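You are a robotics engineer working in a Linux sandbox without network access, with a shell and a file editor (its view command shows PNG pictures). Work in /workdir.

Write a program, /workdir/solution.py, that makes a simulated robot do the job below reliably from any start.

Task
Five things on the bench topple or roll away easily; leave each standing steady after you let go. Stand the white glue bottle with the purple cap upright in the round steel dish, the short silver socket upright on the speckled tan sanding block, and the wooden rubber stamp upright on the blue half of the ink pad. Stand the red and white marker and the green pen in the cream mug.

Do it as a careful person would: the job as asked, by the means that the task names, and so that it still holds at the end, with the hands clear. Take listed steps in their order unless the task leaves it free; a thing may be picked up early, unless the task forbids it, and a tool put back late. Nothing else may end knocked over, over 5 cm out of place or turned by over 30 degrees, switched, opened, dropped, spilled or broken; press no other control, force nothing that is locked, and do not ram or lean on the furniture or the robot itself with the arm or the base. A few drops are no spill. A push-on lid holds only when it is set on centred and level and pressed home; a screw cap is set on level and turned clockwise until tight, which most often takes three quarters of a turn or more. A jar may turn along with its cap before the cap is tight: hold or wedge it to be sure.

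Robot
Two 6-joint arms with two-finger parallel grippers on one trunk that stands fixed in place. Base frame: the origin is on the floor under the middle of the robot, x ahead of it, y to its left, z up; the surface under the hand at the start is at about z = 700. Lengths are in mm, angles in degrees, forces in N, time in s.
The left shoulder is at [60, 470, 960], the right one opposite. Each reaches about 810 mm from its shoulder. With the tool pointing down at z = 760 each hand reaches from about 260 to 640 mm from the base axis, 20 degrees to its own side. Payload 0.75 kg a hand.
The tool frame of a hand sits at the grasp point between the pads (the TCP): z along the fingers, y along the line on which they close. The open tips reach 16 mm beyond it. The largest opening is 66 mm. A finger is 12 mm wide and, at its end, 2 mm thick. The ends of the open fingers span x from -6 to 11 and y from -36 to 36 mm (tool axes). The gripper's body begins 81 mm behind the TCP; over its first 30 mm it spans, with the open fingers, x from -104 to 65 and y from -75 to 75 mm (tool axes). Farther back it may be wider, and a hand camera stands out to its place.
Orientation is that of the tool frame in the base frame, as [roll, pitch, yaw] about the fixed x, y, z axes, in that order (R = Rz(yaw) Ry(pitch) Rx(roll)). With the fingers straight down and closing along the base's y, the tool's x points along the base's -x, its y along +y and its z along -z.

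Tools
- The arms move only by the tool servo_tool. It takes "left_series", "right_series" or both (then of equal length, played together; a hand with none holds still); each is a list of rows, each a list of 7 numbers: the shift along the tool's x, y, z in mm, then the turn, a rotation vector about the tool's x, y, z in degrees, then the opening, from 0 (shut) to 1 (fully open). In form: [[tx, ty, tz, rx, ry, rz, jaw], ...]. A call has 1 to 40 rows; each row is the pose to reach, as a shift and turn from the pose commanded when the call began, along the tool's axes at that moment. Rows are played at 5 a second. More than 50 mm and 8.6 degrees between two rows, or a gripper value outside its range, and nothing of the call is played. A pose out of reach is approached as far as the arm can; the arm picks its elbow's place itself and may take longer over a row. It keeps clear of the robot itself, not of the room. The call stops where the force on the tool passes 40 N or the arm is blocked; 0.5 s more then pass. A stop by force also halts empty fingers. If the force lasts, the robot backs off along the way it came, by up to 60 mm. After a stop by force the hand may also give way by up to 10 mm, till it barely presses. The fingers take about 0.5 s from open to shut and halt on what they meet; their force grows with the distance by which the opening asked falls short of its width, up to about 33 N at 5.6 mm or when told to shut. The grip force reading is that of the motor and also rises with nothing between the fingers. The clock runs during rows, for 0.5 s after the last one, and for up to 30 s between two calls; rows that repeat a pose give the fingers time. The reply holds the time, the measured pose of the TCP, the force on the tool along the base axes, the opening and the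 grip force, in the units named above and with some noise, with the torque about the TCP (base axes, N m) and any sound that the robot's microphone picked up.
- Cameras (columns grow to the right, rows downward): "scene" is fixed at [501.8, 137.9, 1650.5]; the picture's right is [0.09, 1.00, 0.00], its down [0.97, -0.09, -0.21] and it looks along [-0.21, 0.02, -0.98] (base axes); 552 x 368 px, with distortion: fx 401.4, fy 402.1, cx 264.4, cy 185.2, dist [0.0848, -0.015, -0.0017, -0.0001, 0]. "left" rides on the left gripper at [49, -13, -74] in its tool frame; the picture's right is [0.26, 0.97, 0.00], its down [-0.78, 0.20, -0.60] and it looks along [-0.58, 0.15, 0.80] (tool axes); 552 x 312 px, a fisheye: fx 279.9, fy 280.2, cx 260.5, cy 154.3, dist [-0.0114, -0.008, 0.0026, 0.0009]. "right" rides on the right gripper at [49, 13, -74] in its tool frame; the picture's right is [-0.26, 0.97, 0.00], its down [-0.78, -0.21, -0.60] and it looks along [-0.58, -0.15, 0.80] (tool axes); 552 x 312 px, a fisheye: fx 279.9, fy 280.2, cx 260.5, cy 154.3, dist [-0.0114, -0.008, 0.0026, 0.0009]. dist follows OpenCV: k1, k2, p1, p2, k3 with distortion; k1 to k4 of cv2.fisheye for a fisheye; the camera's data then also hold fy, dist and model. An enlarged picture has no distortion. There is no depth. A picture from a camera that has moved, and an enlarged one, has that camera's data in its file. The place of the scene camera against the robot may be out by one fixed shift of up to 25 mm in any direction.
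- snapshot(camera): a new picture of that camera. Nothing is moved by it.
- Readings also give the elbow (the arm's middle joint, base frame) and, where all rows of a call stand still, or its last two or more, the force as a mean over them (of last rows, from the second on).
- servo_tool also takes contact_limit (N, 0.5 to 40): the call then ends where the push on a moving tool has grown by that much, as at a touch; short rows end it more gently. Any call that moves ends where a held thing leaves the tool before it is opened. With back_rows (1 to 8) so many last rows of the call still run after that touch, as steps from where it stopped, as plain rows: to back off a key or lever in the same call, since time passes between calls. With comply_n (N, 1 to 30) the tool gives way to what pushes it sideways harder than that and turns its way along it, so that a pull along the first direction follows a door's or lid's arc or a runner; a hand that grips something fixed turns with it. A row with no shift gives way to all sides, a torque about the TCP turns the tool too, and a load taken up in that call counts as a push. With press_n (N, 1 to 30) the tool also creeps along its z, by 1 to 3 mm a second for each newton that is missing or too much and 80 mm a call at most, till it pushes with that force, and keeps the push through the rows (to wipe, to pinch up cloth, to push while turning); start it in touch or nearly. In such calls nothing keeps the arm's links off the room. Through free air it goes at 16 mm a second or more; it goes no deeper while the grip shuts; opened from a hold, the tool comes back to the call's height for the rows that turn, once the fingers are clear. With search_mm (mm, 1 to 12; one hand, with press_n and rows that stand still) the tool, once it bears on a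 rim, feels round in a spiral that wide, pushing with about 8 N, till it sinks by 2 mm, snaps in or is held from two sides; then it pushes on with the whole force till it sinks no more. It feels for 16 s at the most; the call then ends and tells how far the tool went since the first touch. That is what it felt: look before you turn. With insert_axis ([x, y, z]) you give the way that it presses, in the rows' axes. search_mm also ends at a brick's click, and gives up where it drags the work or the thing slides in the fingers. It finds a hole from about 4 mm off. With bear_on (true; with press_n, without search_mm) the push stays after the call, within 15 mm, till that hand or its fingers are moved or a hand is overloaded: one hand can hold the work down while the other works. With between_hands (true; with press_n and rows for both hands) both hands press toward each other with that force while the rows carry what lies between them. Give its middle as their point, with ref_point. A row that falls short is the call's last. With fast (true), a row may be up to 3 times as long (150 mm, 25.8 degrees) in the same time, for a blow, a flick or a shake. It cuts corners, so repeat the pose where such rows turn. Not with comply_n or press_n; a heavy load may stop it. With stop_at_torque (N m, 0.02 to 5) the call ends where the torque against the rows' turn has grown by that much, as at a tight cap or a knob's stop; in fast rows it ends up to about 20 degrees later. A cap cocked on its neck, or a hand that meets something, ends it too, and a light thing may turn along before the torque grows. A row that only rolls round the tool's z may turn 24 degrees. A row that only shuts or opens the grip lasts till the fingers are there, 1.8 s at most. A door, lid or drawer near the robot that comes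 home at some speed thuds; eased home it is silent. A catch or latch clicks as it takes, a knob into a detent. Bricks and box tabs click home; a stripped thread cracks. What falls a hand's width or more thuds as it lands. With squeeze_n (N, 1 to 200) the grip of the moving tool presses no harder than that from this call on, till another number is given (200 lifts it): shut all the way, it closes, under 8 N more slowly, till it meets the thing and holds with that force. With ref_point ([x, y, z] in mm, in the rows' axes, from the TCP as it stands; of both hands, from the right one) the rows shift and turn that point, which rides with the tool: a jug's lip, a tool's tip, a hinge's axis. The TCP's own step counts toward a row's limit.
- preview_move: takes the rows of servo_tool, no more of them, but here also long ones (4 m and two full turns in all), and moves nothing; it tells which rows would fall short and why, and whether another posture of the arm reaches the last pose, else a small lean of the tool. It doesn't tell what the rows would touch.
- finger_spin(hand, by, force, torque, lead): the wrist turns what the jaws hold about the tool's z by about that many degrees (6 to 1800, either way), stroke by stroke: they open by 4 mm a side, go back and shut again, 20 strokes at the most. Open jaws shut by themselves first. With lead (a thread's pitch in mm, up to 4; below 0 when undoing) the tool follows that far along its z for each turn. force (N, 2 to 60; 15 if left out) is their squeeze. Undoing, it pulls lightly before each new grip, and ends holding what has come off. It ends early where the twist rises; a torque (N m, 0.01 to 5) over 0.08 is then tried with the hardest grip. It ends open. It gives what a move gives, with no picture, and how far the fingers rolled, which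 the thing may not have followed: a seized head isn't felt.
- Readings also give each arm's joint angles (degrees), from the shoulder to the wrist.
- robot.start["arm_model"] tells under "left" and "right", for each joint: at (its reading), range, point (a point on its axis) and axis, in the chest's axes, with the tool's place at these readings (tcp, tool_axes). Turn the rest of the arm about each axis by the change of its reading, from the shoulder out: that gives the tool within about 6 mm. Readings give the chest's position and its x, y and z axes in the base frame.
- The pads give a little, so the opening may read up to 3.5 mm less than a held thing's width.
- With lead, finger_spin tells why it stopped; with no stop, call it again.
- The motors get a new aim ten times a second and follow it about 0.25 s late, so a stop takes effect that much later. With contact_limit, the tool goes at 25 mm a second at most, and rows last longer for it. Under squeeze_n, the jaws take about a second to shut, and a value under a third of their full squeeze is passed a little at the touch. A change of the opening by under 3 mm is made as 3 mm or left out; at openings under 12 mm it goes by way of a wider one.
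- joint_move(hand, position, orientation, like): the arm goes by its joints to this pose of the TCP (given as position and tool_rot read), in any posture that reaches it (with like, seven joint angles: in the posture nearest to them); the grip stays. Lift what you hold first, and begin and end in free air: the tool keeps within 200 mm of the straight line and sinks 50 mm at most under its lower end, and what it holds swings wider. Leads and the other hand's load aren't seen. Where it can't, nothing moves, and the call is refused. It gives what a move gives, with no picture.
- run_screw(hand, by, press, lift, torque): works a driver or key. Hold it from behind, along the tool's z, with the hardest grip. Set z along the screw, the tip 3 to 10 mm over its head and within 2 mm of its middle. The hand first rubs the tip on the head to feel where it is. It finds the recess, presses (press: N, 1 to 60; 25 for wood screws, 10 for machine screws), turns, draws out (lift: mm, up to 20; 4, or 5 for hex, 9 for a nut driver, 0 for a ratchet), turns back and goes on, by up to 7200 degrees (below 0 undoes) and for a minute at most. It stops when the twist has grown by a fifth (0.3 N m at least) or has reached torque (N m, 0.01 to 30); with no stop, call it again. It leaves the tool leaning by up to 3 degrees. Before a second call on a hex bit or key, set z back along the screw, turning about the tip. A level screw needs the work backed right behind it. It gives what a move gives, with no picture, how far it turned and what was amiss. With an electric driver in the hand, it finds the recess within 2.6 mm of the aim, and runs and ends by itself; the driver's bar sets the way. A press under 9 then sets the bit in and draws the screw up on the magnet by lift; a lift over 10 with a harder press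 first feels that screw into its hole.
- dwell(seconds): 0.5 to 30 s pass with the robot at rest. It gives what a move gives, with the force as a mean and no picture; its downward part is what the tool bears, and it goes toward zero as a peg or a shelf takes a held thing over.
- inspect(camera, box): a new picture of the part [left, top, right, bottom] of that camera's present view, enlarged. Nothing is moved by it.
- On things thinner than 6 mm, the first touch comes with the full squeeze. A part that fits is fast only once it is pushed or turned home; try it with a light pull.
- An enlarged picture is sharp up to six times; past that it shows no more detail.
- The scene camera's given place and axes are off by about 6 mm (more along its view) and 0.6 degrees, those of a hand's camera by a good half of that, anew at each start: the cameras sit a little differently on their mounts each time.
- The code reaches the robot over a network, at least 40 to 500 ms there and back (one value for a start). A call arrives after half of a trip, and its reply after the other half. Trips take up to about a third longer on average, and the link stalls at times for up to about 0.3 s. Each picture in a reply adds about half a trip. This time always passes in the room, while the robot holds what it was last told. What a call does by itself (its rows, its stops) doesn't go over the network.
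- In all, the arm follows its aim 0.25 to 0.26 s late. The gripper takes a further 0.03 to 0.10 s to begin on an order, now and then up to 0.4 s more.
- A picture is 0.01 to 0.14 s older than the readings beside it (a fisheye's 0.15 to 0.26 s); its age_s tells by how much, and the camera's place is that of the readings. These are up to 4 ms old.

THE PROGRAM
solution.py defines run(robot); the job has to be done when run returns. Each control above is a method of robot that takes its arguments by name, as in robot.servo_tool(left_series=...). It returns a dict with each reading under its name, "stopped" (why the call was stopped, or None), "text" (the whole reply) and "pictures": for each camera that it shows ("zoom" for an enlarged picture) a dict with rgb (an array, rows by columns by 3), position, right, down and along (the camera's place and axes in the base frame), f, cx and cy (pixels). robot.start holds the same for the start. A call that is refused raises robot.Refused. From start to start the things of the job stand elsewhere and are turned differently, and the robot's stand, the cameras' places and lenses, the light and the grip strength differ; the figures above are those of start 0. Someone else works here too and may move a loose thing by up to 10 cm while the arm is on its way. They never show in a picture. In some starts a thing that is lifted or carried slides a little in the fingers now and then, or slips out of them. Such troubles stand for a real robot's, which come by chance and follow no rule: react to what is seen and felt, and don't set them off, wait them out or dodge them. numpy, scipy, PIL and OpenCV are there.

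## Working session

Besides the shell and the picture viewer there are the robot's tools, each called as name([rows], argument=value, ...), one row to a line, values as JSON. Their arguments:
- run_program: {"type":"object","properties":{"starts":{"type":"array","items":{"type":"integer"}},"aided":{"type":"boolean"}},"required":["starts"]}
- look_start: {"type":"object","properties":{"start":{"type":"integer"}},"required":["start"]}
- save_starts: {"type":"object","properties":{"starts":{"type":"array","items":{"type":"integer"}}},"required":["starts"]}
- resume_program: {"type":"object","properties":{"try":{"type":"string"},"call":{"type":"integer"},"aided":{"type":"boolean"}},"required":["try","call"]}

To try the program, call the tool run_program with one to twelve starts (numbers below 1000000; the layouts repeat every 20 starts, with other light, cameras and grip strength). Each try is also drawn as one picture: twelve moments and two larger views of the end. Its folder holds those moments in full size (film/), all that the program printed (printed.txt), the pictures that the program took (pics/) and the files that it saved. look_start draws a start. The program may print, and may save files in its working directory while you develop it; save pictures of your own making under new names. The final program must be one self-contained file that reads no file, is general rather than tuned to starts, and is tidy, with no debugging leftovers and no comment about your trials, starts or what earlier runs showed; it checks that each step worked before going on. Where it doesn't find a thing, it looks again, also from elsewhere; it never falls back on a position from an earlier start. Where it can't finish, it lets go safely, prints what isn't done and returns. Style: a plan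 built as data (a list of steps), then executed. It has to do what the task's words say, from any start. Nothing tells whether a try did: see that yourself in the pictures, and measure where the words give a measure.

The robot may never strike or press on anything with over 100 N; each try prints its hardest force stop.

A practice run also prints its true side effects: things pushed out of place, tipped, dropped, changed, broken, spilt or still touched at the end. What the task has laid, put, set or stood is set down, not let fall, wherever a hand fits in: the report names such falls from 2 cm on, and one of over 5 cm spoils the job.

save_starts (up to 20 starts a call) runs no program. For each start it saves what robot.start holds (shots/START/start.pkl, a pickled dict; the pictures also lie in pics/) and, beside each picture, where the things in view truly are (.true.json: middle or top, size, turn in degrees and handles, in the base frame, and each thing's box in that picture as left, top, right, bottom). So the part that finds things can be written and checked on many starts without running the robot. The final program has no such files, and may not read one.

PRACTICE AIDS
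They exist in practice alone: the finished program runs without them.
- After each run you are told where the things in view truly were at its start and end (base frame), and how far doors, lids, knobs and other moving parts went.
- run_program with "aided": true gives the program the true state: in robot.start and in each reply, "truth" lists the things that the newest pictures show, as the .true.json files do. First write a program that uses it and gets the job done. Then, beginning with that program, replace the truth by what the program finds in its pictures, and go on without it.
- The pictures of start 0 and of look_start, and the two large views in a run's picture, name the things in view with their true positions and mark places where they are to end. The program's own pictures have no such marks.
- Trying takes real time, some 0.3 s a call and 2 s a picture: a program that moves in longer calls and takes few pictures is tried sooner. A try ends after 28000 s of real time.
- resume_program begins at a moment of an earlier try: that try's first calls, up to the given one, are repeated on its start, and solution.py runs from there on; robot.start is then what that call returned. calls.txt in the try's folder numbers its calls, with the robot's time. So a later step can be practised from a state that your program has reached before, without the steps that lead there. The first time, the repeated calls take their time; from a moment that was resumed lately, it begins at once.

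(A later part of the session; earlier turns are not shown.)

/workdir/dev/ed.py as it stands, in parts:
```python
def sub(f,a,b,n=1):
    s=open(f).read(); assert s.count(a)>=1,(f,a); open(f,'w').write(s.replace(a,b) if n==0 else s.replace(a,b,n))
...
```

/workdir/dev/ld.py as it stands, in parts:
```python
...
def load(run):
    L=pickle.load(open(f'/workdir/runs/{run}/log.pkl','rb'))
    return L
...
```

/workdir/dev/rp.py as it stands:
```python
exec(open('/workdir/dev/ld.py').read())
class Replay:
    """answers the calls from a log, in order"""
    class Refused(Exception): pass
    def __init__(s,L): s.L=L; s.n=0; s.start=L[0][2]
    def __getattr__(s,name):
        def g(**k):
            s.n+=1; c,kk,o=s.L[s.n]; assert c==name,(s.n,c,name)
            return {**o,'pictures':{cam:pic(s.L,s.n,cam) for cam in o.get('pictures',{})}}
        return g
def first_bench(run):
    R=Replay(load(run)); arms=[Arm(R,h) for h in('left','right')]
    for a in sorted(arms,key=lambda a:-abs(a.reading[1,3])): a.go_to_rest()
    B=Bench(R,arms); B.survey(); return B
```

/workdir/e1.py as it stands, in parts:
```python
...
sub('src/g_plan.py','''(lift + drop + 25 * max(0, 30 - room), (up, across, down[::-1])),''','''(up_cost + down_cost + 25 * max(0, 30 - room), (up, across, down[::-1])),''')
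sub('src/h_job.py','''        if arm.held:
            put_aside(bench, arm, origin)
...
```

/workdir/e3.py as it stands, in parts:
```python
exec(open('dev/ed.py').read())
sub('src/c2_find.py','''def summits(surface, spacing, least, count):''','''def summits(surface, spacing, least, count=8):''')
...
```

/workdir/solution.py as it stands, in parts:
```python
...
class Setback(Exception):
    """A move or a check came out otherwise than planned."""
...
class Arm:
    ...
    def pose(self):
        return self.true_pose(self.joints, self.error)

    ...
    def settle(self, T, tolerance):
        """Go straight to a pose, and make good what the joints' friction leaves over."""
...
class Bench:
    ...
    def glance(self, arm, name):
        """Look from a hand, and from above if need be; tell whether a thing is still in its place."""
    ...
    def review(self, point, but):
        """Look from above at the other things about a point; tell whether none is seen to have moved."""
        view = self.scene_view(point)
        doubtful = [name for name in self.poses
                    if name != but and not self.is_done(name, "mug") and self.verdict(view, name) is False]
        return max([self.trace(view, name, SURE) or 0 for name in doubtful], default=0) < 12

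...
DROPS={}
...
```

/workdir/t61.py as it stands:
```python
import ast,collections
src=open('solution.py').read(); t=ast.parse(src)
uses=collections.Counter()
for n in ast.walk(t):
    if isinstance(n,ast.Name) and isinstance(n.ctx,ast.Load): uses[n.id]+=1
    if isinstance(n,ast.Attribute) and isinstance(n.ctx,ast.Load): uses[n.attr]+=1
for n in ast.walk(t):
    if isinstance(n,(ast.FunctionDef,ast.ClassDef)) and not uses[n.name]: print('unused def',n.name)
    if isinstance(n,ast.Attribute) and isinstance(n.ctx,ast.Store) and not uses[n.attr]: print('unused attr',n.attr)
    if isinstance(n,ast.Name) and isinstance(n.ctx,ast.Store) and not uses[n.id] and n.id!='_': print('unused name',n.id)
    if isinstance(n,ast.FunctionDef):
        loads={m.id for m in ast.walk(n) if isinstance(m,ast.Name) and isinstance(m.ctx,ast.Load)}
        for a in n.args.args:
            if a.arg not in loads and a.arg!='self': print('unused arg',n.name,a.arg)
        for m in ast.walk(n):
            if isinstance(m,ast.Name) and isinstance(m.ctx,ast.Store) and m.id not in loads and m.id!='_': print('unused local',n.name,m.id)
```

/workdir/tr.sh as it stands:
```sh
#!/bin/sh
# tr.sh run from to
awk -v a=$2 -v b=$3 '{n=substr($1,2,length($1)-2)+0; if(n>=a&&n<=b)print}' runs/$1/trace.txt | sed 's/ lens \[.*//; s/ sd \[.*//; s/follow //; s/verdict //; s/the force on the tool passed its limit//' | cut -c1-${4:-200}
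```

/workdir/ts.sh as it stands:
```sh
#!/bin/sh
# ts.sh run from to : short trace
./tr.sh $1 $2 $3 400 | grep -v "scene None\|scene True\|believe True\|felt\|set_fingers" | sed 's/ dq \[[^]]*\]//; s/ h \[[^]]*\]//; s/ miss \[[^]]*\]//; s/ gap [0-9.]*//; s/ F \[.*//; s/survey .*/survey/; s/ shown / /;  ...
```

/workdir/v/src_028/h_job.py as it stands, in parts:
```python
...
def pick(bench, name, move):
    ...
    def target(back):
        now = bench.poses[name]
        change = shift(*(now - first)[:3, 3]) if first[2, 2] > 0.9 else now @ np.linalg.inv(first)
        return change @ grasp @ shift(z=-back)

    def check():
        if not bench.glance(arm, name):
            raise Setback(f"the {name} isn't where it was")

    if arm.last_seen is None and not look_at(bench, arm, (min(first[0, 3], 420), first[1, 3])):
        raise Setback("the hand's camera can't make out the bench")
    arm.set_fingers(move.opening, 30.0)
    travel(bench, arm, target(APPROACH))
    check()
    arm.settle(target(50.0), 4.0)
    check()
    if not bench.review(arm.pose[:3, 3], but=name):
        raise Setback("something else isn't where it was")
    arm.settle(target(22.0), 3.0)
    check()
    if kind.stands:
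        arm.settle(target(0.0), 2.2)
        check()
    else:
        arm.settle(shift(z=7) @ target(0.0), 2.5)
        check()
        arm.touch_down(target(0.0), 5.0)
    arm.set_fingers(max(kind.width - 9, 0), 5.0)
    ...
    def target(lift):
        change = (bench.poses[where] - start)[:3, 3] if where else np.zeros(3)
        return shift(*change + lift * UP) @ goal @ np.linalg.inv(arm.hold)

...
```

```bash
cd /workdir; for s in 103 105 106 109; do echo == $s; ./ts.sh 031_start$s 9 45 140 | cut -c1-1700; done; echo == 107; grep -h "plan_move\|TRUTH\|EXC\|set_fingers 0" runs/031_start107/trace.txt | cut -c1-140; echo == 104;  grep -h "plan_move\|TRUTH\|EXC\|set_fingers 0" runs/031_start104/trace.txt | cut -c1-140
```

```text
== 103
[10] survey;[11] r p40 at [332 -193 975];[14] TRUTH mug [437 -67 747] -> [361 -29 747] tilt 0;[15] r p40 at [321 -101 781];[16] socket hand None 0.84 1.00 d [0.0 0.0 0.0];[18] TRUTH mug [361 -29 747] -> [380 -27 748] tilt 1;[18] r p12 at [341 -105 777];[19] TRUTH mug [380 -27 748] -> [390 -25 747] tilt 0;[20] r p40 at [347 -112 831];[22] r p40 at [27 -263 1074];[31] spot mug 0.82 1.00 [391 -20 748] z1.00;[31] survey;[31] plan_move socket->block right cost 0.9 tilt 34>34 q [55 42 104 -56 40 121] [40 52 74 -30 30 53];[34] r p40 at [323 -142 797];[35] socket hand True 0.75 1.00 d [-0.4 0.1 0.0];[36] r p12 at [344 -146 766];[37] socket hand True 0.65 1.00 d [0.0 -0.0 0.0];[39] r p12 at [359 -150 742];[40] socket hand True 0.61 1.00 d [0.4 0.6 0.0];[41] r p12 at [372 -154 725];[42] look FAILED;[43] spot socket 0.18 1.00 [489 -144 714] z1.00;
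== 105
[11] survey;[12] r p40 at [328 5 951];[16] r p40 at [349 50 775];[17] socket hand None 0.86 1.00 d [0.0 0.0 0.0];[19] TRUTH 19 mm socket [403 103 714] -> [315 142 714] tilt 0;[19] r p12 at [373 72 750];[20] socket hand None ;[21] socket scene False 0.08 1.00 d [-5.9 -0.6 0.0];[21] spot socket 0.66 1.00 [315 143 714] z1.00;[24] r p40 at [43 -278 1082];[34] survey;[34] plan_move socket->block left cost 0.7 tilt 24>24 q [-60 47 89 19 63 -146] [-21 48 79 -7 30 13];[35] l p40 at [276 184 975];[38] l p40 at [305 109 808];[39] socket hand True 0.96 1.00 d [0.1 -0.1 0.0];[40] l p12 at [310 123 770];[41] socket hand True 0.95 1.00 d [0.2 -0.1 0.0];[43] l p12 at [313 135 745];[44] socket hand True 0.89 1.00 d [-0.1 0.2 0.0];[45] l p12 at [315 144 725];
== 106
[10] survey;[11] r p40 at [273 -41 952];[15] r p40 at [365 -13 805];[16] r p40 at [366 -14 774];[17] socket hand None 0.86 1.00 d [0.0 0.0 0.0];[19] TRUTH 19 mm socket [342 59 714] -> [309 -18 714] tilt 0;[19] r p12 at [357 17 753];[20] socket hand None ;[21] socket scene False 0.08 1.00 d [-0.1 -7.1 0.0];[21] spot socket 0.25 0.50 [526 148 744] z1.00;[21] spot socket 0.25 0.50 [398 94 714] z1.00;[23] r p40 at [358 21 785];[25] r p40 at [53 -290 1080];[34] spot socket 0.70 1.00 [315 -18 714] z1.00;[34] survey;[34] plan_move socket->block left cost 2.5 tilt 14>14 q [-63 50 78 1 38 -3] [-36 60 51 -2 55 9];[35] l p40 at [241 83 951];[38] l p40 at [303 -2 812];[39] socket hand True 0.91 1.00 d [-0.6 -0.2 0.0];[40] l p12 at [310 -9 773];[41] socket hand True 0.86 1.00 d [0.1 0.1 0.0];[43] l p12 at [312 -16 746];[44] socket hand True 0.79 1.00 d [0.0 -0.0 0.0];[45] l p12 at [316 -21 725];
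== 109
[9] survey;[10] r p40 at [365 -315 975];[13] r p40 at [357 -327 1076];[15] r p40 at [413 -373 776];[16] socket hand None 0.93 1.00 d [0.0 0.0 0.0];[18] r p12 at [421 -343 751];[19] socket hand None ;[22] r p12 at [429 -320 737];[23] look FAILED;[25] r p12 at [434 -303 723];[26] look FAILED;[30] r p12 touch at [435 -303 737];[31] look FAILED;[33] r p28 at [435 -302 889];[36] r p28 at [40 -296 1083];[44] spot socket 0.15 0.41 [313 -266 714] z1.00;[44] survey;
== 107
[29] set_fingers 0.0 -> 23.9
[51] TRUTH 19 mm socket [301 -65 720] -> [296 -59 711] tilt 90
[75] TRUTH 19 mm socket [296 -59 711] -> [303 -64 712] tilt 90
[76] set_fingers 0.0 -> 25.0
[112] plan_move socket->None left cost 8.1 tilt 54>-36 q [-57 53 95 -121 28 146] [-47 39 119 -104 22 -37]
[118] TRUTH 19 mm socket [303 -57 714] -> [286 -109 714] tilt 180
[126] set_fingers 0.0 -> 0.0
[139] plan_move socket->None left cost 8.3 tilt 54>-36 q [-62 56 86 -118 22 138] [-50 41 114 -100 20 -45]
[155] set_fingers 0.0 -> 25.4
[190] plan_move socket->block right cost 3.0 tilt 45>-45 q [57 52 89 93 22 -118] [28 57 70 62 24 98]
[204] TRUTH 19 mm socket [303 63 712] -> [308 64 712] tilt 90
[205] set_fingers 0.0 -> 25.2
== 104
[27] set_fingers 0.0 -> 21.8
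[49] TRUTH 19 mm socket [330 74 722] -> [329 69 711] tilt 90
[61] plan_move socket->None left cost 7.9 tilt 18>18 q [-60 41 99 24 28 -32] [-57 45 92 -3 61 -146]
[72] TRUTH 19 mm socket [329 69 711] -> [334 73 711] tilt 90
[73] set_fingers 0.0 -> 24.9
[107] plan_move socket->block left cost 5.7 tilt -30>60 q [-61 54 78 6 76 15] [-21 56 81 -98 44 131]
[119] TRUTH 19 mm socket [268 133 712] -> [277 135 712] tilt 90
[120] set_fingers 0.0 -> 25.2
```

```bash
cd /workdir && python3 - <<'E'
exec(open('dev/ed.py').read())
sub('src/h_job.py','''    def check():
        if not bench.glance(arm, name):
            raise Setback(f"the {name} isn't where it was")
''','''    def check(others=False):
        if not bench.glance(arm, name):
            raise Setback(f"the {name} isn't where it was")
        if others and not bench.review(arm.pose[:3, 3], but=name):
            raise Setback("something else isn't where it was")
''')
sub('src/h_job.py','''    check()
    arm.settle(target(50.0), 4.0)
    check()
    if not bench.review(arm.pose[:3, 3], but=name):
        raise Setback("something else isn't where it was")
''','''    check(others=True)
    arm.settle(target(50.0), 4.0)
    check(others=True)
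''')
E
./build.sh; awk 'length>119{print FILENAME": "FNR}' solution.py; python3 t61.py; diff v/solution_028.py solution.py
```

```text
1805 solution.py
unused def run
unused def __post_init__
unused def __init__
unused def __init__
unused def __init__
unused def __init__
164a165
>                    lying=tuple(laid(11.5, 28) @ turn(z=roll) for roll in range(0, 360, 15)),
522a524,561
> def mottle(view, point):
>     """How uneven the socket looks about a point, from 0 to 1. Upright, it shows a smooth disc."""
>     grey = np.log(view.from_above(view.rgb, point[:2] - 6, (13, 13), point[2]) + np.float32(10)).mean(2)
>     return ramp(np.median(np.hypot(*np.gradient(blur(grey, 0.6)))[2:-2, 2:-2]), 0.02, 0.05)
> 
> 
> def toppled(view, usable, pose):
>     """The best fit of the socket on its side near a pose, seen from above. Lying, it shows a bright,
>     streaky, square-cut body, and its size in dark print beyond the upper end of that."""
>     middle = (pose @ shift(z=14))[:3, 3]
>     frame = middle[:2].round() - 40, (81, 81), middle[2]
>     level = blur(np.log(view.from_above(view.rgb, *frame) + np.float32(10)), 0.6)
>     grey, tan = level.mean(2), ramp(level[..., 0] - level[..., 2], 0.2, 0.4)
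>     slope = view.from_above(usable, *frame) * (cv2.Sobel(grey, -1, 0, 1) + 1j * cv2.Sobel(grey, -1, 1, 0)) / 8
>     edge = slope ** 2 / (np.abs(slope) ** 2 + 0.04 ** 2)
>     steel = view.from_above(usable, *frame) * (1 - tan) * ramp(grey - np.median(grey) + np.median(tan), 0.03, 0.2)
>     gleam = cv2.dilate(np.float32(blur(steel, 1.5) > 0.5), np.ones((5, 5)))
>     ink = blur(ramp(cv2.morphologyEx(grey, cv2.MORPH_BLACKHAT, np.ones((5, 5))), 0.06, 0.4) * (1 - gleam), 2.5)
>     parallax = (middle - view.pose[:3, 3])[:2] @ (1, 1j) / (view.pose[2, 3] - middle[2])
>     offset = np.add.outer(np.arange(-20, 21), 1j * np.arange(-20, 21)) - 5 * parallax
>     angles, rolls, scores = np.arange(0, 360, 10), np.radians(np.arange(0, 360, 30)), []
>     for way in np.exp(1j * np.radians(angles)):
>         along, across = np.abs((offset / way).real), np.abs((offset / way).imag)
>         body = (along < 7) & (across < 9)
>         beside = (along < 12) & (across < 14) & ~body
>         ends, sides = np.exp(-(along - 7) ** 2 / 3) * (across < 8), np.exp(-(across - 9) ** 2 / 3) * (along < 6)
>         outline = ends - sides - 0.3 * body * (along < 6)
>         spots = way * (14.5 + 11.5j * np.sin(rolls)) + 11.5 * np.cos(rolls) * parallax
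>         scores.append(cv2.filter2D(steel, -1, body / body.sum() - beside / beside.sum())
>                       + cv2.filter2D((edge / way ** 2).real, -1, outline / np.abs(outline).sum())
>                       + np.max([np.roll(ink, (-round(spot.real), -round(spot.imag)), (0, 1)) for spot in spots], 0))
>     scores = np.array(scores)[:, 26:55, 26:55]
>     k, i, j = np.unravel_index(scores.argmax(), scores.shape)
>     centre = np.r_[frame[0] + 26 + (i, j), middle[2]]
>     found = shift(*centre) @ turn(z=angles[k]) @ turn(y=90) @ shift(z=-7)
>     return Sighting(found, 0.8 * scores.max() * mottle(view, centre), 1.0)
> 
> 
524a564,565
>     if kind.rings and pose[2, 2] < 0.9:
>         return NOTHING
538,539c579,580
< def summits(surface, spacing, least):
<     """The places of a surface's eight highest peaks."""
---
> def summits(surface, spacing, least, count=8):
>     """The places of a surface's highest peaks."""
541c582
<     return sorted(tops, key=lambda top: -surface[tuple(top)])[:8]
---
>     return sorted(tops, key=lambda top: -surface[tuple(top)])[:count]
1017a1059
>         self.locate_toppled(view)
1140a1183,1204
>     def locate_toppled(self, view):
>         """Find the socket if it has fallen over: on its head, its disc has a hole; if it shows no disc,
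>         it is sought on its side where the bench has changed."""
>         kind, usable = KINDS["socket"], self.bare(view, self.poses.keys() - {"socket", "block", "pad"}, 3.0)
>         disc = refit(view, usable, kind, self.poses["socket"]) if "socket" in self.poses else NOTHING
>         if disc.score > 0.7:
>             middle = middle_of("socket", disc.pose)
>             if disc.shown > 0.9 and mottle(view, middle) > 0.5:
>                 self.poses["socket"] = shift(*view.on_level(view.project(middle), middle[2] + 14)) @ turn(x=180)
>             return
>         level = BenchMap.LOW, BenchMap.SIZE, BENCH + 12
>         now, before = (blur(np.log(each.from_above(each.rgb, *level) + np.float32(20)), 1.0)
>                        for each in (view, self.first_view))
>         change = blur(np.abs(now - before).max(2) * view.from_above(usable, *level) * self.top, 4.0)
>         fits = []
>         for top in summits(change, 25, 0.18, count=40):
>             guess = shift(*BenchMap.LOW + top, BENCH) @ kind.lying[0]
>             fit = toppled(view, usable, self.seated(view, "socket", guess))
>             fits.append(replace(fit, score=fit.score * ramp(change[tuple(top)], 0.1, 0.35)))
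>         if best_of(fits).score > max(0.42, disc.score):
>             self.poses["socket"] = toppled(view, usable, best_of(fits).pose).pose
> 
1143a1208,1209
>         if kind.rings and pose[2, 2] < 0.9:
>             return True     # fallen over, it shows a hand too little, so the grip will have to tell
1254c1320
<     upright, level = pose[2, 2] > 0.9, carried(pose, kind.cloud)[:, 2].min()
---
>     upright, level = abs(pose[2, 2]) > 0.9, carried(pose, kind.cloud)[:, 2].min()
1258c1324
<             floor = level + kind.lowest_tip
---
>             grip[2], floor = level + height, level + kind.lowest_tip
1322c1388
<     """A cost for tool poses whose fingers don't point down."""
---
>     """A cost for tool poses whose fingers don't point down; infinite if one is well above the other."""
1324c1390
<     return np.where(slant < 76, (slant / 55) ** 2, np.inf)
---
>     return np.where((slant < 76) & (np.abs(poses[..., 2, 1]) < 0.4), (slant / 55) ** 2, np.inf)
1438c1504
<     """Moves that bring a thing to a free spot, upright or lying as it does, from which it can go on."""
---
>     """Moves that bring a thing to a free spot, upright or lying, from which it can go on."""
1439a1506
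>     rests = KINDS[name].lying if pose[2, 2] < -0.9 else [rest_of(name, pose)]   # off its head, any side will do
1441c1508
<         lying = np.split(frames @ rest_of(name, pose), 6) if pose[2, 2] < 0.9 else []
---
>         lying = np.split(np.vstack(frames[:, None] @ rests), 6) if pose[2, 2] < 0.9 else []
1547c1614
<     def check():
---
>     def check(others=False):
1549a1617,1618
>         if others and not bench.review(arm.pose[:3, 3], but=name):
>             raise Setback("something else isn't where it was")
1555c1624
<     check()
---
>     check(others=True)
1557,1559c1626
<     check()
<     if not bench.review(arm.pose[:3, 3], but=name):
<         raise Setback("something else isn't where it was")
---
>     check(others=True)
```

```bash
cd /workdir && cat > t104.py <<'E'
# would a review at the standoff have seen the moved mug in 031_start103?
exec(open('dev/rp.py').read())
L=load('031_start103')
for n in range(10,22): print(n,L[n][0],{k:v for k,v in L[n][1].items() if k in('camera','box')})
E
python3 t104.py; cat t19.py | head -40
```

```text
10 inspect {'camera': 'scene', 'box': [354, 118, 552, 250]}
11 servo_tool {}
12 inspect {'camera': 'right', 'box': [80, 0, 440, 240]}
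13 servo_tool {}
14 servo_tool {}
15 servo_tool {}
16 inspect {'camera': 'right', 'box': [80, 0, 440, 240]}
17 inspect {'camera': 'scene', 'box': [155, 66, 353, 198]}
18 servo_tool {}
19 servo_tool {}
20 servo_tool {}
21 servo_tool {}
exec(open('dev/ld.py').read())
import json
def layout(i):
    ts=[]
    for c in ['scene','left','right']: ts+=json.load(open(f'shots/{i}/pics/000_{c}.true.json'))['things']
    T=truth(ts); P={}
    if 'dish' not in T: T['dish']=(np.array([665,113,714.]),0,0)
    for n,(c,y,_) in T.items():
        P[n]=shift(c[0],c[1],700)@(turn(z=y+90*(1 if n=='marker' else -1))@KINDS[n].rests[0] if not KINDS[n].stands else turn(z=y))
    return P
def desc(arm,T):
    q=arm.joints_for(T); z=T[:3,2]; return f"t{np.degrees(np.arccos(-z[2]))*(1 if T[2,0]<=0 else -1):.0f} m{joint_room(q):.0f}"
if __name__=='__main__':
  for i in map(int,sys.argv[1:]) if sys.argv[1:] else range(20):
    class R: start=pickle.load(open(f'shots/{i}/start.pkl','rb'))
    arms=[Arm(R,h) for h in ('left','right')]; B=Bench(R,arms); B.poses=layout(i); B.room[130:500,300:1200]=99; o=[]; t=time.time()
    for name,where in PLAN:
      for rep in range(2):
        try: m,w=plan_move(B,name,where)
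        except Setback as e: o.append(f'{name} FAIL'); break
        a=m.arm; g=B.poses[name]@np.linalg.inv(m.hold); p=m.goal@np.linalg.inv(m.hold); r=''
        try:
            a.reading=a.rest; a.held=None; a.opening=m.opening; route(a,B.obstacles(a),g@shift(z=-APPROACH))
            a.reading=shift(z=14)@g; a.held=name; a.hold=m.hold; B.poses.pop(name); a.opening=0; legs=route(a,B.obstacles(a),shift(z=hover_height(w))@p)
            r=f" h{max(carried(forward(a.shoulder,l)[0]@m.hold,KINDS[name].cloud)[...,2].min(1).max() for l in legs)-700:.0f}"
            a.held=None; B.poses[name]=m.goal; a.opening=release_gap(name); a.reading=p@shift(z=-APPROACH); route(a,B.obstacles(a),a.rest)
        except Setback as e: r=' NOROUTE'+str(a.held)
        a.held=None
        B.poses[name]=m.goal
        if w=='mug': d=m.goal[:3,2]*np.sign(m.goal[2,2]); B.poses[name]=max(leanings(name,B.poses['mug']),key=lambda p:p[:3,2]@m.goal[:3,2])
        o.append(f"{name[:3]} {a.side[0]} {m.cost:.1f} {desc(a,g)}>{desc(a,p)}{r}{'' if w else ' RELAY'}")
        if w: break
    print(i,' | '.join(o),round(time.time()-t))
```

```bash
cd /workdir && cp solution.py v/solution_032.py && rm -rf v/src_032 && cp -r src v/src_032 && grep -c "dev only\|DROPS\|pickle\|open(" solution.py
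```

```text
0
```

run_program(starts=[111,112,113,114,115,116,117,118,119,120,121,122])

```text
start 111: the program ran to its end; ended at 659 s after 328 calls; force stops 0; side effects: none; picture: runs/032_start111/film.png
truly, at the start (base frame, mm): glue bottle middle [334.0, -290.0, 787.0], turned 85.0 degrees; screw dish top [500.0, -290.0, 714.0], turned -90.0 degrees; 19 mm socket middle [373.0, -199.0, 714.0], turned 63.0 degrees; sanding block middle [550.0, -150.0, 715.0], turned -90.0 degrees; rubber stamp middle [562.0, -21.0, 739.0], turned -155.0 degrees; ink pad top [398.0, 138.0, 714.0], turned -58.0 degrees; marker pen middle [277.0, -253.0, 709.0], turned -86.0 degrees; mug middle [395.0, -47.0, 747.0], turned -27.0 degrees; pen middle [265.0, -11.0, 705.0], turned -80.0 degrees; ink pad middle [429.0, 157.0, 708.0], turned -58.0 degrees; spray bottle trigger middle [494.0, -516.0, 925.0], turned to -0.0 degrees (shut 0.0, open 20.0); steel parts dish middle [500.0, -290.0, 721.0], turned -90.0 degrees; spray bottle middle [530.0, -510.0, 835.0], turned 10.0 degrees; height lever rod middle [711.0, 73.0, 708.0], turned -103.0 degrees; cross-head screwdriver middle [753.0, -44.0, 711.0], turned -22.0 degrees; spare plate screw middle [478.0, -454.0, 704.0], turned 170.0 degrees
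truly, at the end (base frame, mm): glue bottle middle [506.0, -287.0, 801.0], turned 66.0 degrees; screw dish top [500.0, -290.0, 714.0], turned -90.0 degrees; 19 mm socket middle [553.0, -151.0, 744.0], turned -29.0 degrees; sanding block middle [550.0, -150.0, 715.0], turned -90.0 degrees; rubber stamp middle [398.0, 140.0, 753.0], turned 124.0 degrees; ink pad top [398.0, 138.0, 714.0], turned -58.0 degrees; marker pen middle [396.0, -40.0, 772.0], turned 156.0 degrees; mug middle [395.0, -47.0, 747.0], turned -27.0 degrees; pen middle [382.0, -54.0, 767.0], turned -23.0 degrees
truly, parts that move: spray bottle trigger turns from 0 (shut) to 20 (open) degrees: -0 at the start, -0 to -0 on the way, -0 at the end; parts drawer slides from 0 (shut) to 330 (open) mm: 0 at the start, 0 to 0 on the way, 0 at the end; spare castor wheel turns from 0 (shut) to 360 (open) degrees: -0 at the start, -0 to -0 on the way, -0 at the end; tool drawer slides from 0 (shut) to 330 (open) mm: 0 at the start, 0 to 0 on the way, 0 at the end
socket to block: the fingers closed to 0 mm, not on the socket
socket to block: the socket isn't where it was
done: all five things stand in their places

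start 112: the program ran to its end; ended at 623 s after 318 calls; force stops 0; side effects: none; picture: runs/032_start112/film.png
truly, at the start (base frame, mm): glue bottle middle [317.0, -282.0, 787.0], turned 119.0 degrees; screw dish top [550.0, -240.0, 714.0], turned -90.0 degrees; 19 mm socket middle [434.0, -250.0, 714.0], turned -68.0 degrees; sanding block middle [600.0, -100.0, 715.0], turned -90.0 degrees; rubber stamp middle [510.0, 46.0, 739.0], turned -140.0 degrees; ink pad top [488.0, 201.0, 714.0], turned 125.0 degrees; marker pen middle [389.0, -171.0, 709.0], turned 164.0 degrees; mug middle [424.0, -59.0, 747.0], turned 20.0 degrees; pen middle [287.0, -49.0, 705.0], turned -89.0 degrees; spray bottle trigger middle [544.0, -466.0, 925.0], turned to -0.0 degrees (shut 0.0, open 20.0); ink pad middle [458.0, 180.0, 708.0], turned 125.0 degrees; steel parts dish middle [550.0, -240.0, 721.0], turned -90.0 degrees
truly, at the end (base frame, mm): glue bottle middle [555.0, -238.0, 801.0], turned 108.0 degrees; screw dish top [550.0, -240.0, 714.0], turned -90.0 degrees; 19 mm socket middle [602.0, -101.0, 744.0], turned -8.0 degrees; sanding block middle [600.0, -100.0, 715.0], turned -90.0 degrees; rubber stamp middle [489.0, 200.0, 753.0], turned -55.0 degrees; ink pad top [488.0, 201.0, 714.0], turned 125.0 degrees; marker pen middle [413.0, -51.0, 771.0], turned 87.0 degrees; mug middle [424.0, -59.0, 747.0], turned 20.0 degrees; pen middle [397.0, -55.0, 768.0], turned 81.0 degrees
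truly, parts that move: spray bottle trigger turns from 0 (shut) to 20 (open) degrees: -0 at the start, -0 to -0 on the way, -0 at the end; parts drawer slides from 0 (shut) to 330 (open) mm: 0 at the start, 0 to 0 on the way, 0 at the end; spare castor wheel turns from 0 (shut) to 360 (open) degrees: -0 at the start, -0 to -0 on the way, -0 at the end; tool drawer slides from 0 (shut) to 330 (open) mm: 0 at the start, 0 to 0 on the way, 0 at the end
pen to mug: the pen slipped out of the fingers
done: all five things stand in their places

start 113: the program ran to its end; ended at 678 s after 294 calls; force stops 0; side effects: mug was pushed out of place; picture: runs/032_start113/film.png
truly, at the start (base frame, mm): glue bottle middle [378.0, -66.0, 787.0], turned -37.0 degrees; screw dish top [512.0, 5.0, 714.0], turned 1.0 degrees; 19 mm socket middle [486.0, 183.0, 714.0], turned -97.0 degrees; sanding block middle [600.0, 150.0, 715.0], turned -90.0 degrees; rubber stamp middle [575.0, 336.0, 739.0], turned 4.0 degrees; ink pad top [400.0, 388.0, 714.0], turned -74.0 degrees; marker pen middle [375.0, 51.0, 709.0], turned 90.0 degrees; mug middle [418.0, 210.0, 747.0], turned -88.0 degrees; pen middle [264.0, 281.0, 705.0], turned -86.0 degrees; steel parts dish middle [512.0, 5.0, 721.0], turned 1.0 degrees; ink pad middle [435.0, 398.0, 708.0], turned -74.0 degrees; spare plate screw middle [544.0, -92.0, 704.0], turned -70.0 degrees; spray bottle middle [580.0, -210.0, 835.0], turned 10.0 degrees; spare plate screw middle [528.0, -154.0, 704.0], turned 170.0 degrees; spare plate screw middle [574.0, -108.0, 704.0], turned 40.0 degrees; parts drawer middle [417.0, 80.0, 591.0], slid to 0.0 (shut 0.0, open 330.0)
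truly, at the end (base frame, mm): glue bottle middle [512.0, 1.0, 801.0], turned -20.0 degrees; screw dish top [512.0, 5.0, 714.0], turned 1.0 degrees; 19 mm socket middle [601.0, 164.0, 744.0], turned 53.0 degrees; sanding block middle [600.0, 150.0, 715.0], turned -90.0 degrees; rubber stamp middle [405.0, 385.0, 753.0], turned -74.0 degrees; ink pad top [400.0, 388.0, 714.0], turned -74.0 degrees; marker pen middle [479.0, 301.0, 773.0], turned -132.0 degrees; mug middle [489.0, 296.0, 747.0], turned -96.0 degrees; pen middle [497.0, 303.0, 766.0], turned -100.0 degrees
truly, parts that move: parts drawer slides from 0 (shut) to 330 (open) mm: 0 at the start, 0 to 0 on the way, 0 at the end; spare castor wheel turns from 0 (shut) to 360 (open) degrees: -0 at the start, -0 to -0 on the way, -0 at the end; spray bottle trigger turns from 0 (shut) to 20 (open) degrees: -0 at the start, -0 to -0 on the way, -0 at the end; tool drawer slides from 0 (shut) to 330 (open) mm: 0 at the start, 0 to 0 on the way, 0 at the end; raised staple slides from 0 (shut) to 4 (open) mm: 0 at the start, 0 to 0 on the way, 0 at the end
done: all five things stand in their places

start 114: the program ran to its end; ended at 578 s after 293 calls; force stops 0; side effects: none; picture: runs/032_start114/film.png
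truly, at the start (base frame, mm): glue bottle middle [270.0, -348.0, 787.0], turned 36.0 degrees; screw dish top [500.0, -240.0, 714.0], turned -90.0 degrees; 19 mm socket middle [384.0, -301.0, 714.0], turned -73.0 degrees; sanding block middle [550.0, -100.0, 715.0], turned -90.0 degrees; rubber stamp middle [503.0, 70.0, 739.0], turned 99.0 degrees; ink pad top [375.0, 228.0, 714.0], turned -164.0 degrees; marker pen middle [325.0, -92.0, 709.0], turned 83.0 degrees; mug middle [419.0, -82.0, 747.0], turned 65.0 degrees; pen middle [247.0, 2.0, 705.0], turned 121.0 degrees; ink pad middle [385.0, 193.0, 708.0], turned -164.0 degrees; spray bottle trigger middle [494.0, -466.0, 925.0], turned to -0.0 degrees (shut 0.0, open 20.0); steel parts dish middle [500.0, -240.0, 721.0], turned -90.0 degrees
truly, at the end (base frame, mm): glue bottle middle [510.0, -236.0, 801.0], turned 42.0 degrees; screw dish top [500.0, -240.0, 714.0], turned -90.0 degrees; 19 mm socket middle [552.0, -99.0, 744.0], turned -150.0 degrees; sanding block middle [550.0, -100.0, 715.0], turned -90.0 degrees; rubber stamp middle [377.0, 225.0, 753.0], turned -164.0 degrees; ink pad top [375.0, 228.0, 714.0], turned -164.0 degrees; marker pen middle [430.0, -103.0, 773.0], turned 159.0 degrees; mug middle [419.0, -82.0, 747.0], turned 65.0 degrees; pen middle [413.0, -109.0, 766.0], turned 150.0 degrees
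truly, parts that move: spray bottle trigger turns from 0 (shut) to 20 (open) degrees: -0 at the start, -0 to -0 on the way, -0 at the end; parts drawer slides from 0 (shut) to 330 (open) mm: 0 at the start, 0 to 0 on the way, 0 at the end; spare castor wheel turns from 0 (shut) to 360 (open) degrees: -0 at the start, -0 to -0 on the way, -0 at the end; tool drawer slides from 0 (shut) to 330 (open) mm: 0 at the start, 0 to 0 on the way, 0 at the end
socket to block: the socket isn't where it was
done: all five things stand in their places

start 115: the program ran to its end; ended at 701 s after 360 calls; force stops 0; side effects: none; picture: runs/032_start115/film.png
truly, at the start (base frame, mm): glue bottle middle [279.0, -335.0, 787.0], turned 1.0 degrees; screw dish top [500.0, -240.0, 714.0], turned -90.0 degrees; 19 mm socket middle [388.0, -256.0, 714.0], turned -87.0 degrees; sanding block middle [550.0, -100.0, 715.0], turned -90.0 degrees; rubber stamp middle [547.0, 28.0, 739.0], turned 65.0 degrees; ink pad top [474.0, 175.0, 714.0], turned 118.0 degrees; marker pen middle [268.0, -150.0, 709.0], turned 138.0 degrees; mug middle [378.0, -7.0, 747.0], turned 105.0 degrees; pen middle [248.0, -3.0, 705.0], turned 54.0 degrees; spray bottle trigger middle [494.0, -466.0, 925.0], turned to -0.0 degrees (shut 0.0, open 20.0); ink pad middle [442.0, 158.0, 708.0], turned 118.0 degrees; spray bottle middle [530.0, -460.0, 835.0], turned 10.0 degrees; spare plate screw middle [494.0, -342.0, 704.0], turned -70.0 degrees; spare plate screw middle [478.0, -404.0, 704.0], turned 170.0 degrees; steel parts dish middle [500.0, -240.0, 721.0], turned -90.0 degrees; spare plate screw middle [524.0, -358.0, 704.0], turned 40.0 degrees
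truly, at the end (base frame, mm): glue bottle middle [504.0, -235.0, 801.0], turned 1.0 degrees; screw dish top [500.0, -240.0, 714.0], turned -90.0 degrees; 19 mm socket middle [553.0, -100.0, 744.0], turned -30.0 degrees; sanding block middle [550.0, -100.0, 715.0], turned -90.0 degrees; rubber stamp middle [473.0, 174.0, 753.0], turned 118.0 degrees; ink pad top [474.0, 175.0, 714.0], turned 118.0 degrees; marker pen middle [376.0, -8.0, 773.0], turned -58.0 degrees; mug middle [378.0, -7.0, 747.0], turned 105.0 degrees; pen middle [392.0, -24.0, 767.0], turned 28.0 degrees
truly, parts that move: spray bottle trigger turns from 0 (shut) to 20 (open) degrees: -0 at the start, -0 to -0 on the way, -0 at the end; parts drawer slides from 0 (shut) to 330 (open) mm: 0 at the start, 0 to 0 on the way, 0 at the end; spare castor wheel turns from 0 (shut) to 360 (open) degrees: -0 at the start, -0 to -0 on the way, -0 at the end; tool drawer slides from 0 (shut) to 330 (open) mm: 0 at the start, 0 to 0 on the way, 0 at the end; worn castor wheel turns from 0 (shut) to 360 (open) degrees: -0 at the start, -0 to -0 on the way, -0 at the end
pen to mug: the pen isn't where it was
done: all five things stand in their places

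start 116: the program ran to its end; ended at 611 s after 308 calls; force stops 0; side effects: none; picture: runs/032_start116/film.png
truly, at the start (base frame, mm): glue bottle middle [323.0, -65.0, 787.0], turned 107.0 degrees; screw dish top [550.0, 10.0, 714.0], turned -90.0 degrees; 19 mm socket middle [399.0, 135.0, 714.0], turned -86.0 degrees; sanding block middle [600.0, 150.0, 715.0], turned -90.0 degrees; rubber stamp middle [607.0, 281.0, 739.0], turned -125.0 degrees; ink pad top [393.0, 367.0, 714.0], turned -126.0 degrees; marker pen middle [293.0, 58.0, 709.0], turned 69.0 degrees; mug middle [488.0, 170.0, 747.0], turned 0.0 degrees; pen middle [279.0, 319.0, 705.0], turned -84.0 degrees; ink pad middle [422.0, 346.0, 708.0], turned -126.0 degrees; steel parts dish middle [550.0, 10.0, 721.0], turned -90.0 degrees; spare plate screw middle [544.0, -92.0, 704.0], turned -70.0 degrees; spray bottle middle [580.0, -210.0, 835.0], turned 10.0 degrees; spare plate screw middle [528.0, -154.0, 704.0], turned 170.0 degrees; spare plate screw middle [574.0, -108.0, 704.0], turned 40.0 degrees; parts drawer middle [417.0, 80.0, 591.0], slid to 0.0 (shut 0.0, open 330.0)
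truly, at the end (base frame, mm): glue bottle middle [551.0, 9.0, 801.0], turned 144.0 degrees; screw dish top [550.0, 10.0, 714.0], turned -90.0 degrees; 19 mm socket middle [599.0, 148.0, 744.0], turned -131.0 degrees; sanding block middle [600.0, 150.0, 715.0], turned -90.0 degrees; rubber stamp middle [393.0, 367.0, 753.0], turned -123.0 degrees; ink pad top [393.0, 367.0, 714.0], turned -126.0 degrees; marker pen middle [460.0, 157.0, 772.0], turned -129.0 degrees; mug middle [488.0, 170.0, 747.0], turned 0.0 degrees; pen middle [454.0, 173.0, 768.0], turned 52.0 degrees
truly, parts that move: parts drawer slides from 0 (shut) to 330 (open) mm: 0 at the start, 0 to 0 on the way, 0 at the end; spare castor wheel turns from 0 (shut) to 360 (open) degrees: -0 at the start, -0 to -0 on the way, -0 at the end; spray bottle trigger turns from 0 (shut) to 20 (open) degrees: -0 at the start, -0 to -0 on the way, -0 at the end; tool drawer slides from 0 (shut) to 330 (open) mm: 0 at the start, 0 to 0 on the way, 0 at the end
pen to mug: the pen isn't where it was
done: all five things stand in their places

start 117: the program ran to its end; ended at 571 s after 283 calls; force stops 0; side effects: none; picture: runs/032_start117/film.png
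truly, at the start (base frame, mm): glue bottle middle [231.0, -384.0, 787.0], turned -1.0 degrees; screw dish top [500.0, -340.0, 714.0], turned -90.0 degrees; 19 mm socket middle [489.0, -181.0, 714.0], turned -155.0 degrees; sanding block middle [550.0, -200.0, 715.0], turned -90.0 degrees; rubber stamp middle [569.0, -83.0, 739.0], turned -34.0 degrees; ink pad top [445.0, 57.0, 714.0], turned -15.0 degrees; marker pen middle [233.0, -278.0, 709.0], turned -60.0 degrees; mug middle [385.0, -159.0, 747.0], turned -17.0 degrees; pen middle [255.0, -37.0, 705.0], turned 111.0 degrees; spray bottle trigger middle [494.0, -566.0, 925.0], turned to -0.0 degrees (shut 0.0, open 20.0); ink pad middle [454.0, 92.0, 708.0], turned -15.0 degrees; steel parts dish middle [500.0, -340.0, 721.0], turned -90.0 degrees; spray bottle middle [530.0, -560.0, 835.0], turned 10.0 degrees; spare plate screw middle [494.0, -442.0, 704.0], turned -70.0 degrees; spare plate screw middle [478.0, -504.0, 704.0], turned 170.0 degrees; spare plate screw middle [524.0, -458.0, 704.0], turned 40.0 degrees
truly, at the end (base frame, mm): glue bottle middle [503.0, -338.0, 801.0], turned 2.0 degrees; screw dish top [500.0, -340.0, 714.0], turned -90.0 degrees; 19 mm socket middle [552.0, -201.0, 744.0], turned 54.0 degrees; sanding block middle [550.0, -200.0, 715.0], turned -90.0 degrees; rubber stamp middle [442.0, 53.0, 753.0], turned -16.0 degrees; ink pad top [445.0, 57.0, 714.0], turned -15.0 degrees; marker pen middle [360.0, -152.0, 768.0], turned -172.0 degrees; mug middle [385.0, -159.0, 747.0], turned -17.0 degrees; pen middle [385.0, -145.0, 769.0], turned -89.0 degrees
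truly, parts that move: spray bottle trigger turns from 0 (shut) to 20 (open) degrees: -0 at the start, -0 to -0 on the way, -0 at the end; worn castor wheel turns from 0 (shut) to 360 (open) degrees: -0 at the start, -0 to -0 on the way, -0 at the end; parts drawer slides from 0 (shut) to 330 (open) mm: 0 at the start, 0 to 0 on the way, 0 at the end; spare castor wheel turns from 0 (shut) to 360 (open) degrees: -0 at the start, -0 to -0 on the way, -0 at the end; tool drawer slides from 0 (shut) to 330 (open) mm: 0 at the start, 0 to 0 on the way, 0 at the end
done: all five things stand in their places

start 118: the program ran to its end; ended at 596 s after 282 calls; force stops 0; side effects: none; picture: runs/032_start118/film.png
truly, at the start (base frame, mm): glue bottle middle [340.0, -342.0, 787.0], turned 131.0 degrees; screw dish top [500.0, -240.0, 714.0], turned -90.0 degrees; 19 mm socket middle [372.0, -168.0, 714.0], turned -9.0 degrees; sanding block middle [550.0, -100.0, 715.0], turned -90.0 degrees; rubber stamp middle [482.0, -18.0, 739.0], turned 74.0 degrees; ink pad top [287.0, 182.0, 714.0], turned -103.0 degrees; marker pen middle [245.0, -203.0, 709.0], turned -142.0 degrees; mug middle [375.0, -75.0, 747.0], turned 100.0 degrees; pen middle [267.0, -74.0, 705.0], turned -118.0 degrees; ink pad middle [322.0, 174.0, 708.0], turned -103.0 degrees; spray bottle trigger middle [494.0, -466.0, 925.0], turned to -0.0 degrees (shut 0.0, open 20.0); steel parts dish middle [500.0, -240.0, 721.0], turned -90.0 degrees; spray bottle middle [530.0, -460.0, 835.0], turned 10.0 degrees; spare plate screw middle [493.0, -342.0, 704.0], turned -70.0 degrees; spare plate screw middle [478.0, -404.0, 704.0], turned 170.0 degrees; spare plate screw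 middle [524.0, -358.0, 704.0], turned 40.0 degrees
truly, at the end (base frame, mm): glue bottle middle [506.0, -239.0, 801.0], turned 134.0 degrees; screw dish top [500.0, -240.0, 714.0], turned -90.0 degrees; 19 mm socket middle [551.0, -101.0, 744.0], turned -90.0 degrees; sanding block middle [550.0, -100.0, 715.0], turned -90.0 degrees; rubber stamp middle [287.0, 180.0, 753.0], turned 70.0 degrees; ink pad top [287.0, 182.0, 714.0], turned -103.0 degrees; marker pen middle [379.0, -80.0, 770.0], turned -103.0 degrees; mug middle [375.0, -75.0, 747.0], turned 100.0 degrees; pen middle [394.0, -87.0, 767.0], turned 75.0 degrees
truly, parts that move: spray bottle trigger turns from 0 (shut) to 20 (open) degrees: -0 at the start, -0 to -0 on the way, -0 at the end; spare castor wheel turns from 0 (shut) to 360 (open) degrees: -0 at the start, -0 to -0 on the way, -0 at the end; parts drawer slides from 0 (shut) to 330 (open) mm: 0 at the start, 0 to 0 on the way, 0 at the end; tool drawer slides from 0 (shut) to 330 (open) mm: 0 at the start, 0 to 0 on the way, 0 at the end
done: all five things stand in their places

start 119: the program ran to its end; ended at 537 s after 288 calls; force stops 0; side effects: none; picture: runs/032_start119/film.png
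truly, at the start (base frame, mm): glue bottle middle [288.0, -280.0, 787.0], turned -22.0 degrees; screw dish top [550.0, -190.0, 714.0], turned -90.0 degrees; 19 mm socket middle [399.0, -90.0, 714.0], turned -57.0 degrees; sanding block middle [546.0, -27.0, 715.0], turned -114.0 degrees; rubber stamp middle [578.0, 101.0, 739.0], turned -79.0 degrees; ink pad top [389.0, 215.0, 714.0], turned -59.0 degrees; marker pen middle [376.0, -162.0, 709.0], turned -5.0 degrees; mug middle [409.0, 67.0, 747.0], turned 123.0 degrees; pen middle [260.0, 102.0, 705.0], turned 85.0 degrees; spray bottle trigger middle [544.0, -416.0, 925.0], turned to -0.0 degrees (shut 0.0, open 20.0); ink pad middle [420.0, 234.0, 708.0], turned -59.0 degrees; steel parts dish middle [550.0, -190.0, 721.0], turned -90.0 degrees
truly, at the end (base frame, mm): glue bottle middle [553.0, -188.0, 801.0], turned -66.0 degrees; screw dish top [550.0, -190.0, 714.0], turned -90.0 degrees; 19 mm socket middle [547.0, -26.0, 744.0], turned -6.0 degrees; sanding block middle [546.0, -27.0, 715.0], turned -114.0 degrees; rubber stamp middle [388.0, 216.0, 753.0], turned 127.0 degrees; ink pad top [389.0, 215.0, 714.0], turned -58.0 degrees; marker pen middle [432.0, 59.0, 771.0], turned -154.0 degrees; mug middle [409.0, 67.0, 747.0], turned 123.0 degrees; pen middle [410.0, 39.0, 767.0], turned -69.0 degrees
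truly, parts that move: spray bottle trigger turns from 0 (shut) to 20 (open) degrees: -0 at the start, -0 to -0 on the way, -0 at the end; parts drawer slides from 0 (shut) to 330 (open) mm: 0 at the start, 0 to 0 on the way, 0 at the end; spare castor wheel turns from 0 (shut) to 360 (open) degrees: -0 at the start, -0 to -0 on the way, -0 at the end; tool drawer slides from 0 (shut) to 330 (open) mm: 0 at the start, 0 to 0 on the way, 0 at the end
done: all five things stand in their places

start 120: the program ran to its end; ended at 604 s after 320 calls; force stops 0; side effects: none; picture: runs/032_start120/film.png
truly, at the start (base frame, mm): glue bottle middle [369.0, -38.0, 787.0], turned -178.0 degrees; screw dish top [550.0, 10.0, 714.0], turned -90.0 degrees; 19 mm socket middle [386.0, 184.0, 714.0], turned 153.0 degrees; sanding block middle [600.0, 150.0, 715.0], turned -90.0 degrees; rubber stamp middle [604.0, 279.0, 739.0], turned -121.0 degrees; ink pad top [392.0, 383.0, 714.0], turned -120.0 degrees; marker pen middle [309.0, 90.0, 709.0], turned -107.0 degrees; mug middle [488.0, 170.0, 747.0], turned 0.0 degrees; pen middle [288.0, 251.0, 705.0], turned 99.0 degrees; spray bottle trigger middle [544.0, -216.0, 925.0], turned to -0.0 degrees (shut 0.0, open 20.0); steel parts dish middle [550.0, 10.0, 721.0], turned -90.0 degrees; spare plate screw middle [544.0, -92.0, 704.0], turned -70.0 degrees; spray bottle middle [580.0, -210.0, 835.0], turned 10.0 degrees; spare plate screw middle [528.0, -154.0, 704.0], turned 170.0 degrees; spare plate screw middle [574.0, -108.0, 704.0], turned 40.0 degrees; parts drawer middle [417.0, 80.0, 591.0], slid to 0.0 (shut 0.0, open 330.0)
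truly, at the end (base frame, mm): glue bottle middle [550.0, 7.0, 801.0], turned 151.0 degrees; 19 mm socket middle [604.0, 149.0, 744.0], turned 107.0 degrees; sanding block middle [600.0, 150.0, 715.0], turned -90.0 degrees; rubber stamp middle [393.0, 382.0, 753.0], turned -118.0 degrees; ink pad top [392.0, 383.0, 714.0], turned -120.0 degrees; marker pen middle [470.0, 154.0, 771.0], turned 69.0 degrees; mug middle [488.0, 170.0, 747.0], turned 0.0 degrees; pen middle [455.0, 166.0, 767.0], turned 76.0 degrees
truly, parts that move: spray bottle trigger turns from 0 (shut) to 20 (open) degrees: -0 at the start, -0 to -0 on the way, -0 at the end; parts drawer slides from 0 (shut) to 330 (open) mm: 0 at the start, 0 to 0 on the way, 0 at the end; spare castor wheel turns from 0 (shut) to 360 (open) degrees: -0 at the start, -0 to -0 on the way, -0 at the end; tool drawer slides from 0 (shut) to 330 (open) mm: 0 at the start, 0 to 0 on the way, 0 at the end
marker to mug: the marker slipped out of the fingers
done: all five things stand in their places

start 121: the program ran to its end; ended at 614 s after 276 calls; force stops 0; side effects: none; picture: runs/032_start121/film.png
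truly, at the start (base frame, mm): glue bottle middle [311.0, -70.0, 787.0], turned -16.0 degrees; screw dish top [550.0, 10.0, 714.0], turned -90.0 degrees; 19 mm socket middle [425.0, 84.0, 714.0], turned 132.0 degrees; sanding block middle [600.0, 150.0, 715.0], turned -90.0 degrees; rubber stamp middle [574.0, 282.0, 739.0], turned 23.0 degrees; ink pad top [467.0, 418.0, 714.0], turned -86.0 degrees; marker pen middle [309.0, 42.0, 709.0], turned 81.0 degrees; mug middle [470.0, 190.0, 747.0], turned 168.0 degrees; pen middle [294.0, 270.0, 705.0], turned -72.0 degrees; spray bottle trigger middle [544.0, -216.0, 925.0], turned to -0.0 degrees (shut 0.0, open 20.0); steel parts dish middle [550.0, 10.0, 721.0], turned -90.0 degrees; spare plate screw middle [544.0, -92.0, 704.0], turned -70.0 degrees; spare plate screw middle [528.0, -154.0, 704.0], turned 170.0 degrees; spray bottle middle [580.0, -210.0, 835.0], turned 10.0 degrees; spare plate screw middle [574.0, -108.0, 704.0], turned 40.0 degrees; ink pad middle [503.0, 421.0, 708.0], turned -86.0 degrees
truly, at the end (base frame, mm): glue bottle middle [552.0, 12.0, 801.0], turned -58.0 degrees; screw dish top [550.0, 10.0, 714.0], turned -90.0 degrees; 19 mm socket middle [601.0, 153.0, 744.0], turned 86.0 degrees; sanding block middle [600.0, 150.0, 715.0], turned -90.0 degrees; rubber stamp middle [470.0, 417.0, 753.0], turned 93.0 degrees; ink pad top [467.0, 418.0, 714.0], turned -86.0 degrees; marker pen middle [500.0, 193.0, 771.0], turned 29.0 degrees; mug middle [470.0, 190.0, 747.0], turned 168.0 degrees; pen middle [487.0, 203.0, 767.0], turned -147.0 degrees
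truly, parts that move: spray bottle trigger turns from 0 (shut) to 20 (open) degrees: -0 at the start, -0 to -0 on the way, -0 at the end; parts drawer slides from 0 (shut) to 330 (open) mm: 0 at the start, 0 to 0 on the way, 0 at the end; spare castor wheel turns from 0 (shut) to 360 (open) degrees: -0 at the start, -0 to -0 on the way, -0 at the end; tool drawer slides from 0 (shut) to 330 (open) mm: 0 at the start, 0 to 0 on the way, 0 at the end
done: all five things stand in their places

start 122: the program ran to its end; ended at 747 s after 340 calls; force stops 0; side effects: none; picture: runs/032_start122/film.png
truly, at the start (base frame, mm): glue bottle middle [355.0, -84.0, 787.0], turned -157.0 degrees; screw dish top [500.0, -40.0, 714.0], turned -90.0 degrees; 19 mm socket middle [321.0, 33.0, 714.0], turned 127.0 degrees; sanding block middle [550.0, 100.0, 715.0], turned -90.0 degrees; rubber stamp middle [572.0, 227.0, 739.0], turned 44.0 degrees; ink pad top [459.0, 226.0, 714.0], turned 23.0 degrees; marker pen middle [279.0, 131.0, 709.0], turned -158.0 degrees; mug middle [438.0, 120.0, 747.0], turned 0.0 degrees; pen middle [279.0, 308.0, 705.0], turned 5.0 degrees; ink pad middle [445.0, 259.0, 708.0], turned 23.0 degrees; steel parts dish middle [500.0, -40.0, 721.0], turned -90.0 degrees; spray bottle middle [530.0, -260.0, 835.0], turned 10.0 degrees; spare plate screw middle [478.0, -204.0, 704.0], turned 170.0 degrees; cross-head screwdriver middle [753.0, 206.0, 711.0], turned -22.0 degrees; height lever rod middle [711.0, 323.0, 708.0], turned -103.0 degrees; spare plate screw middle [524.0, -158.0, 704.0], turned 40.0 degrees
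truly, at the end (base frame, mm): glue bottle middle [501.0, -37.0, 801.0], turned 156.0 degrees; screw dish top [500.0, -40.0, 714.0], turned -90.0 degrees; 19 mm socket middle [551.0, 100.0, 744.0], turned 127.0 degrees; sanding block middle [550.0, 100.0, 715.0], turned -90.0 degrees; rubber stamp middle [459.0, 224.0, 753.0], turned 24.0 degrees; ink pad top [459.0, 226.0, 714.0], turned 23.0 degrees; marker pen middle [428.0, 135.0, 772.0], turned -137.0 degrees; mug middle [438.0, 120.0, 747.0], turned 0.0 degrees; pen middle [412.0, 111.0, 766.0], turned -171.0 degrees
truly, parts that move: spare castor wheel turns from 0 (shut) to 360 (open) degrees: -0 at the start, -0 to -0 on the way, -0 at the end; parts drawer slides from 0 (shut) to 330 (open) mm: 0 at the start, 0 to 0 on the way, 0 at the end; spray bottle trigger turns from 0 (shut) to 20 (open) degrees: -0 at the start, -0 to -0 on the way, -0 at the end; tool drawer slides from 0 (shut) to 330 (open) mm: 0 at the start, 0 to 0 on the way, 0 at the end
pen to mug: the pen slipped out of the fingers
pen to mug: the pen slipped out of the fingers
done: all five things stand in their places
```

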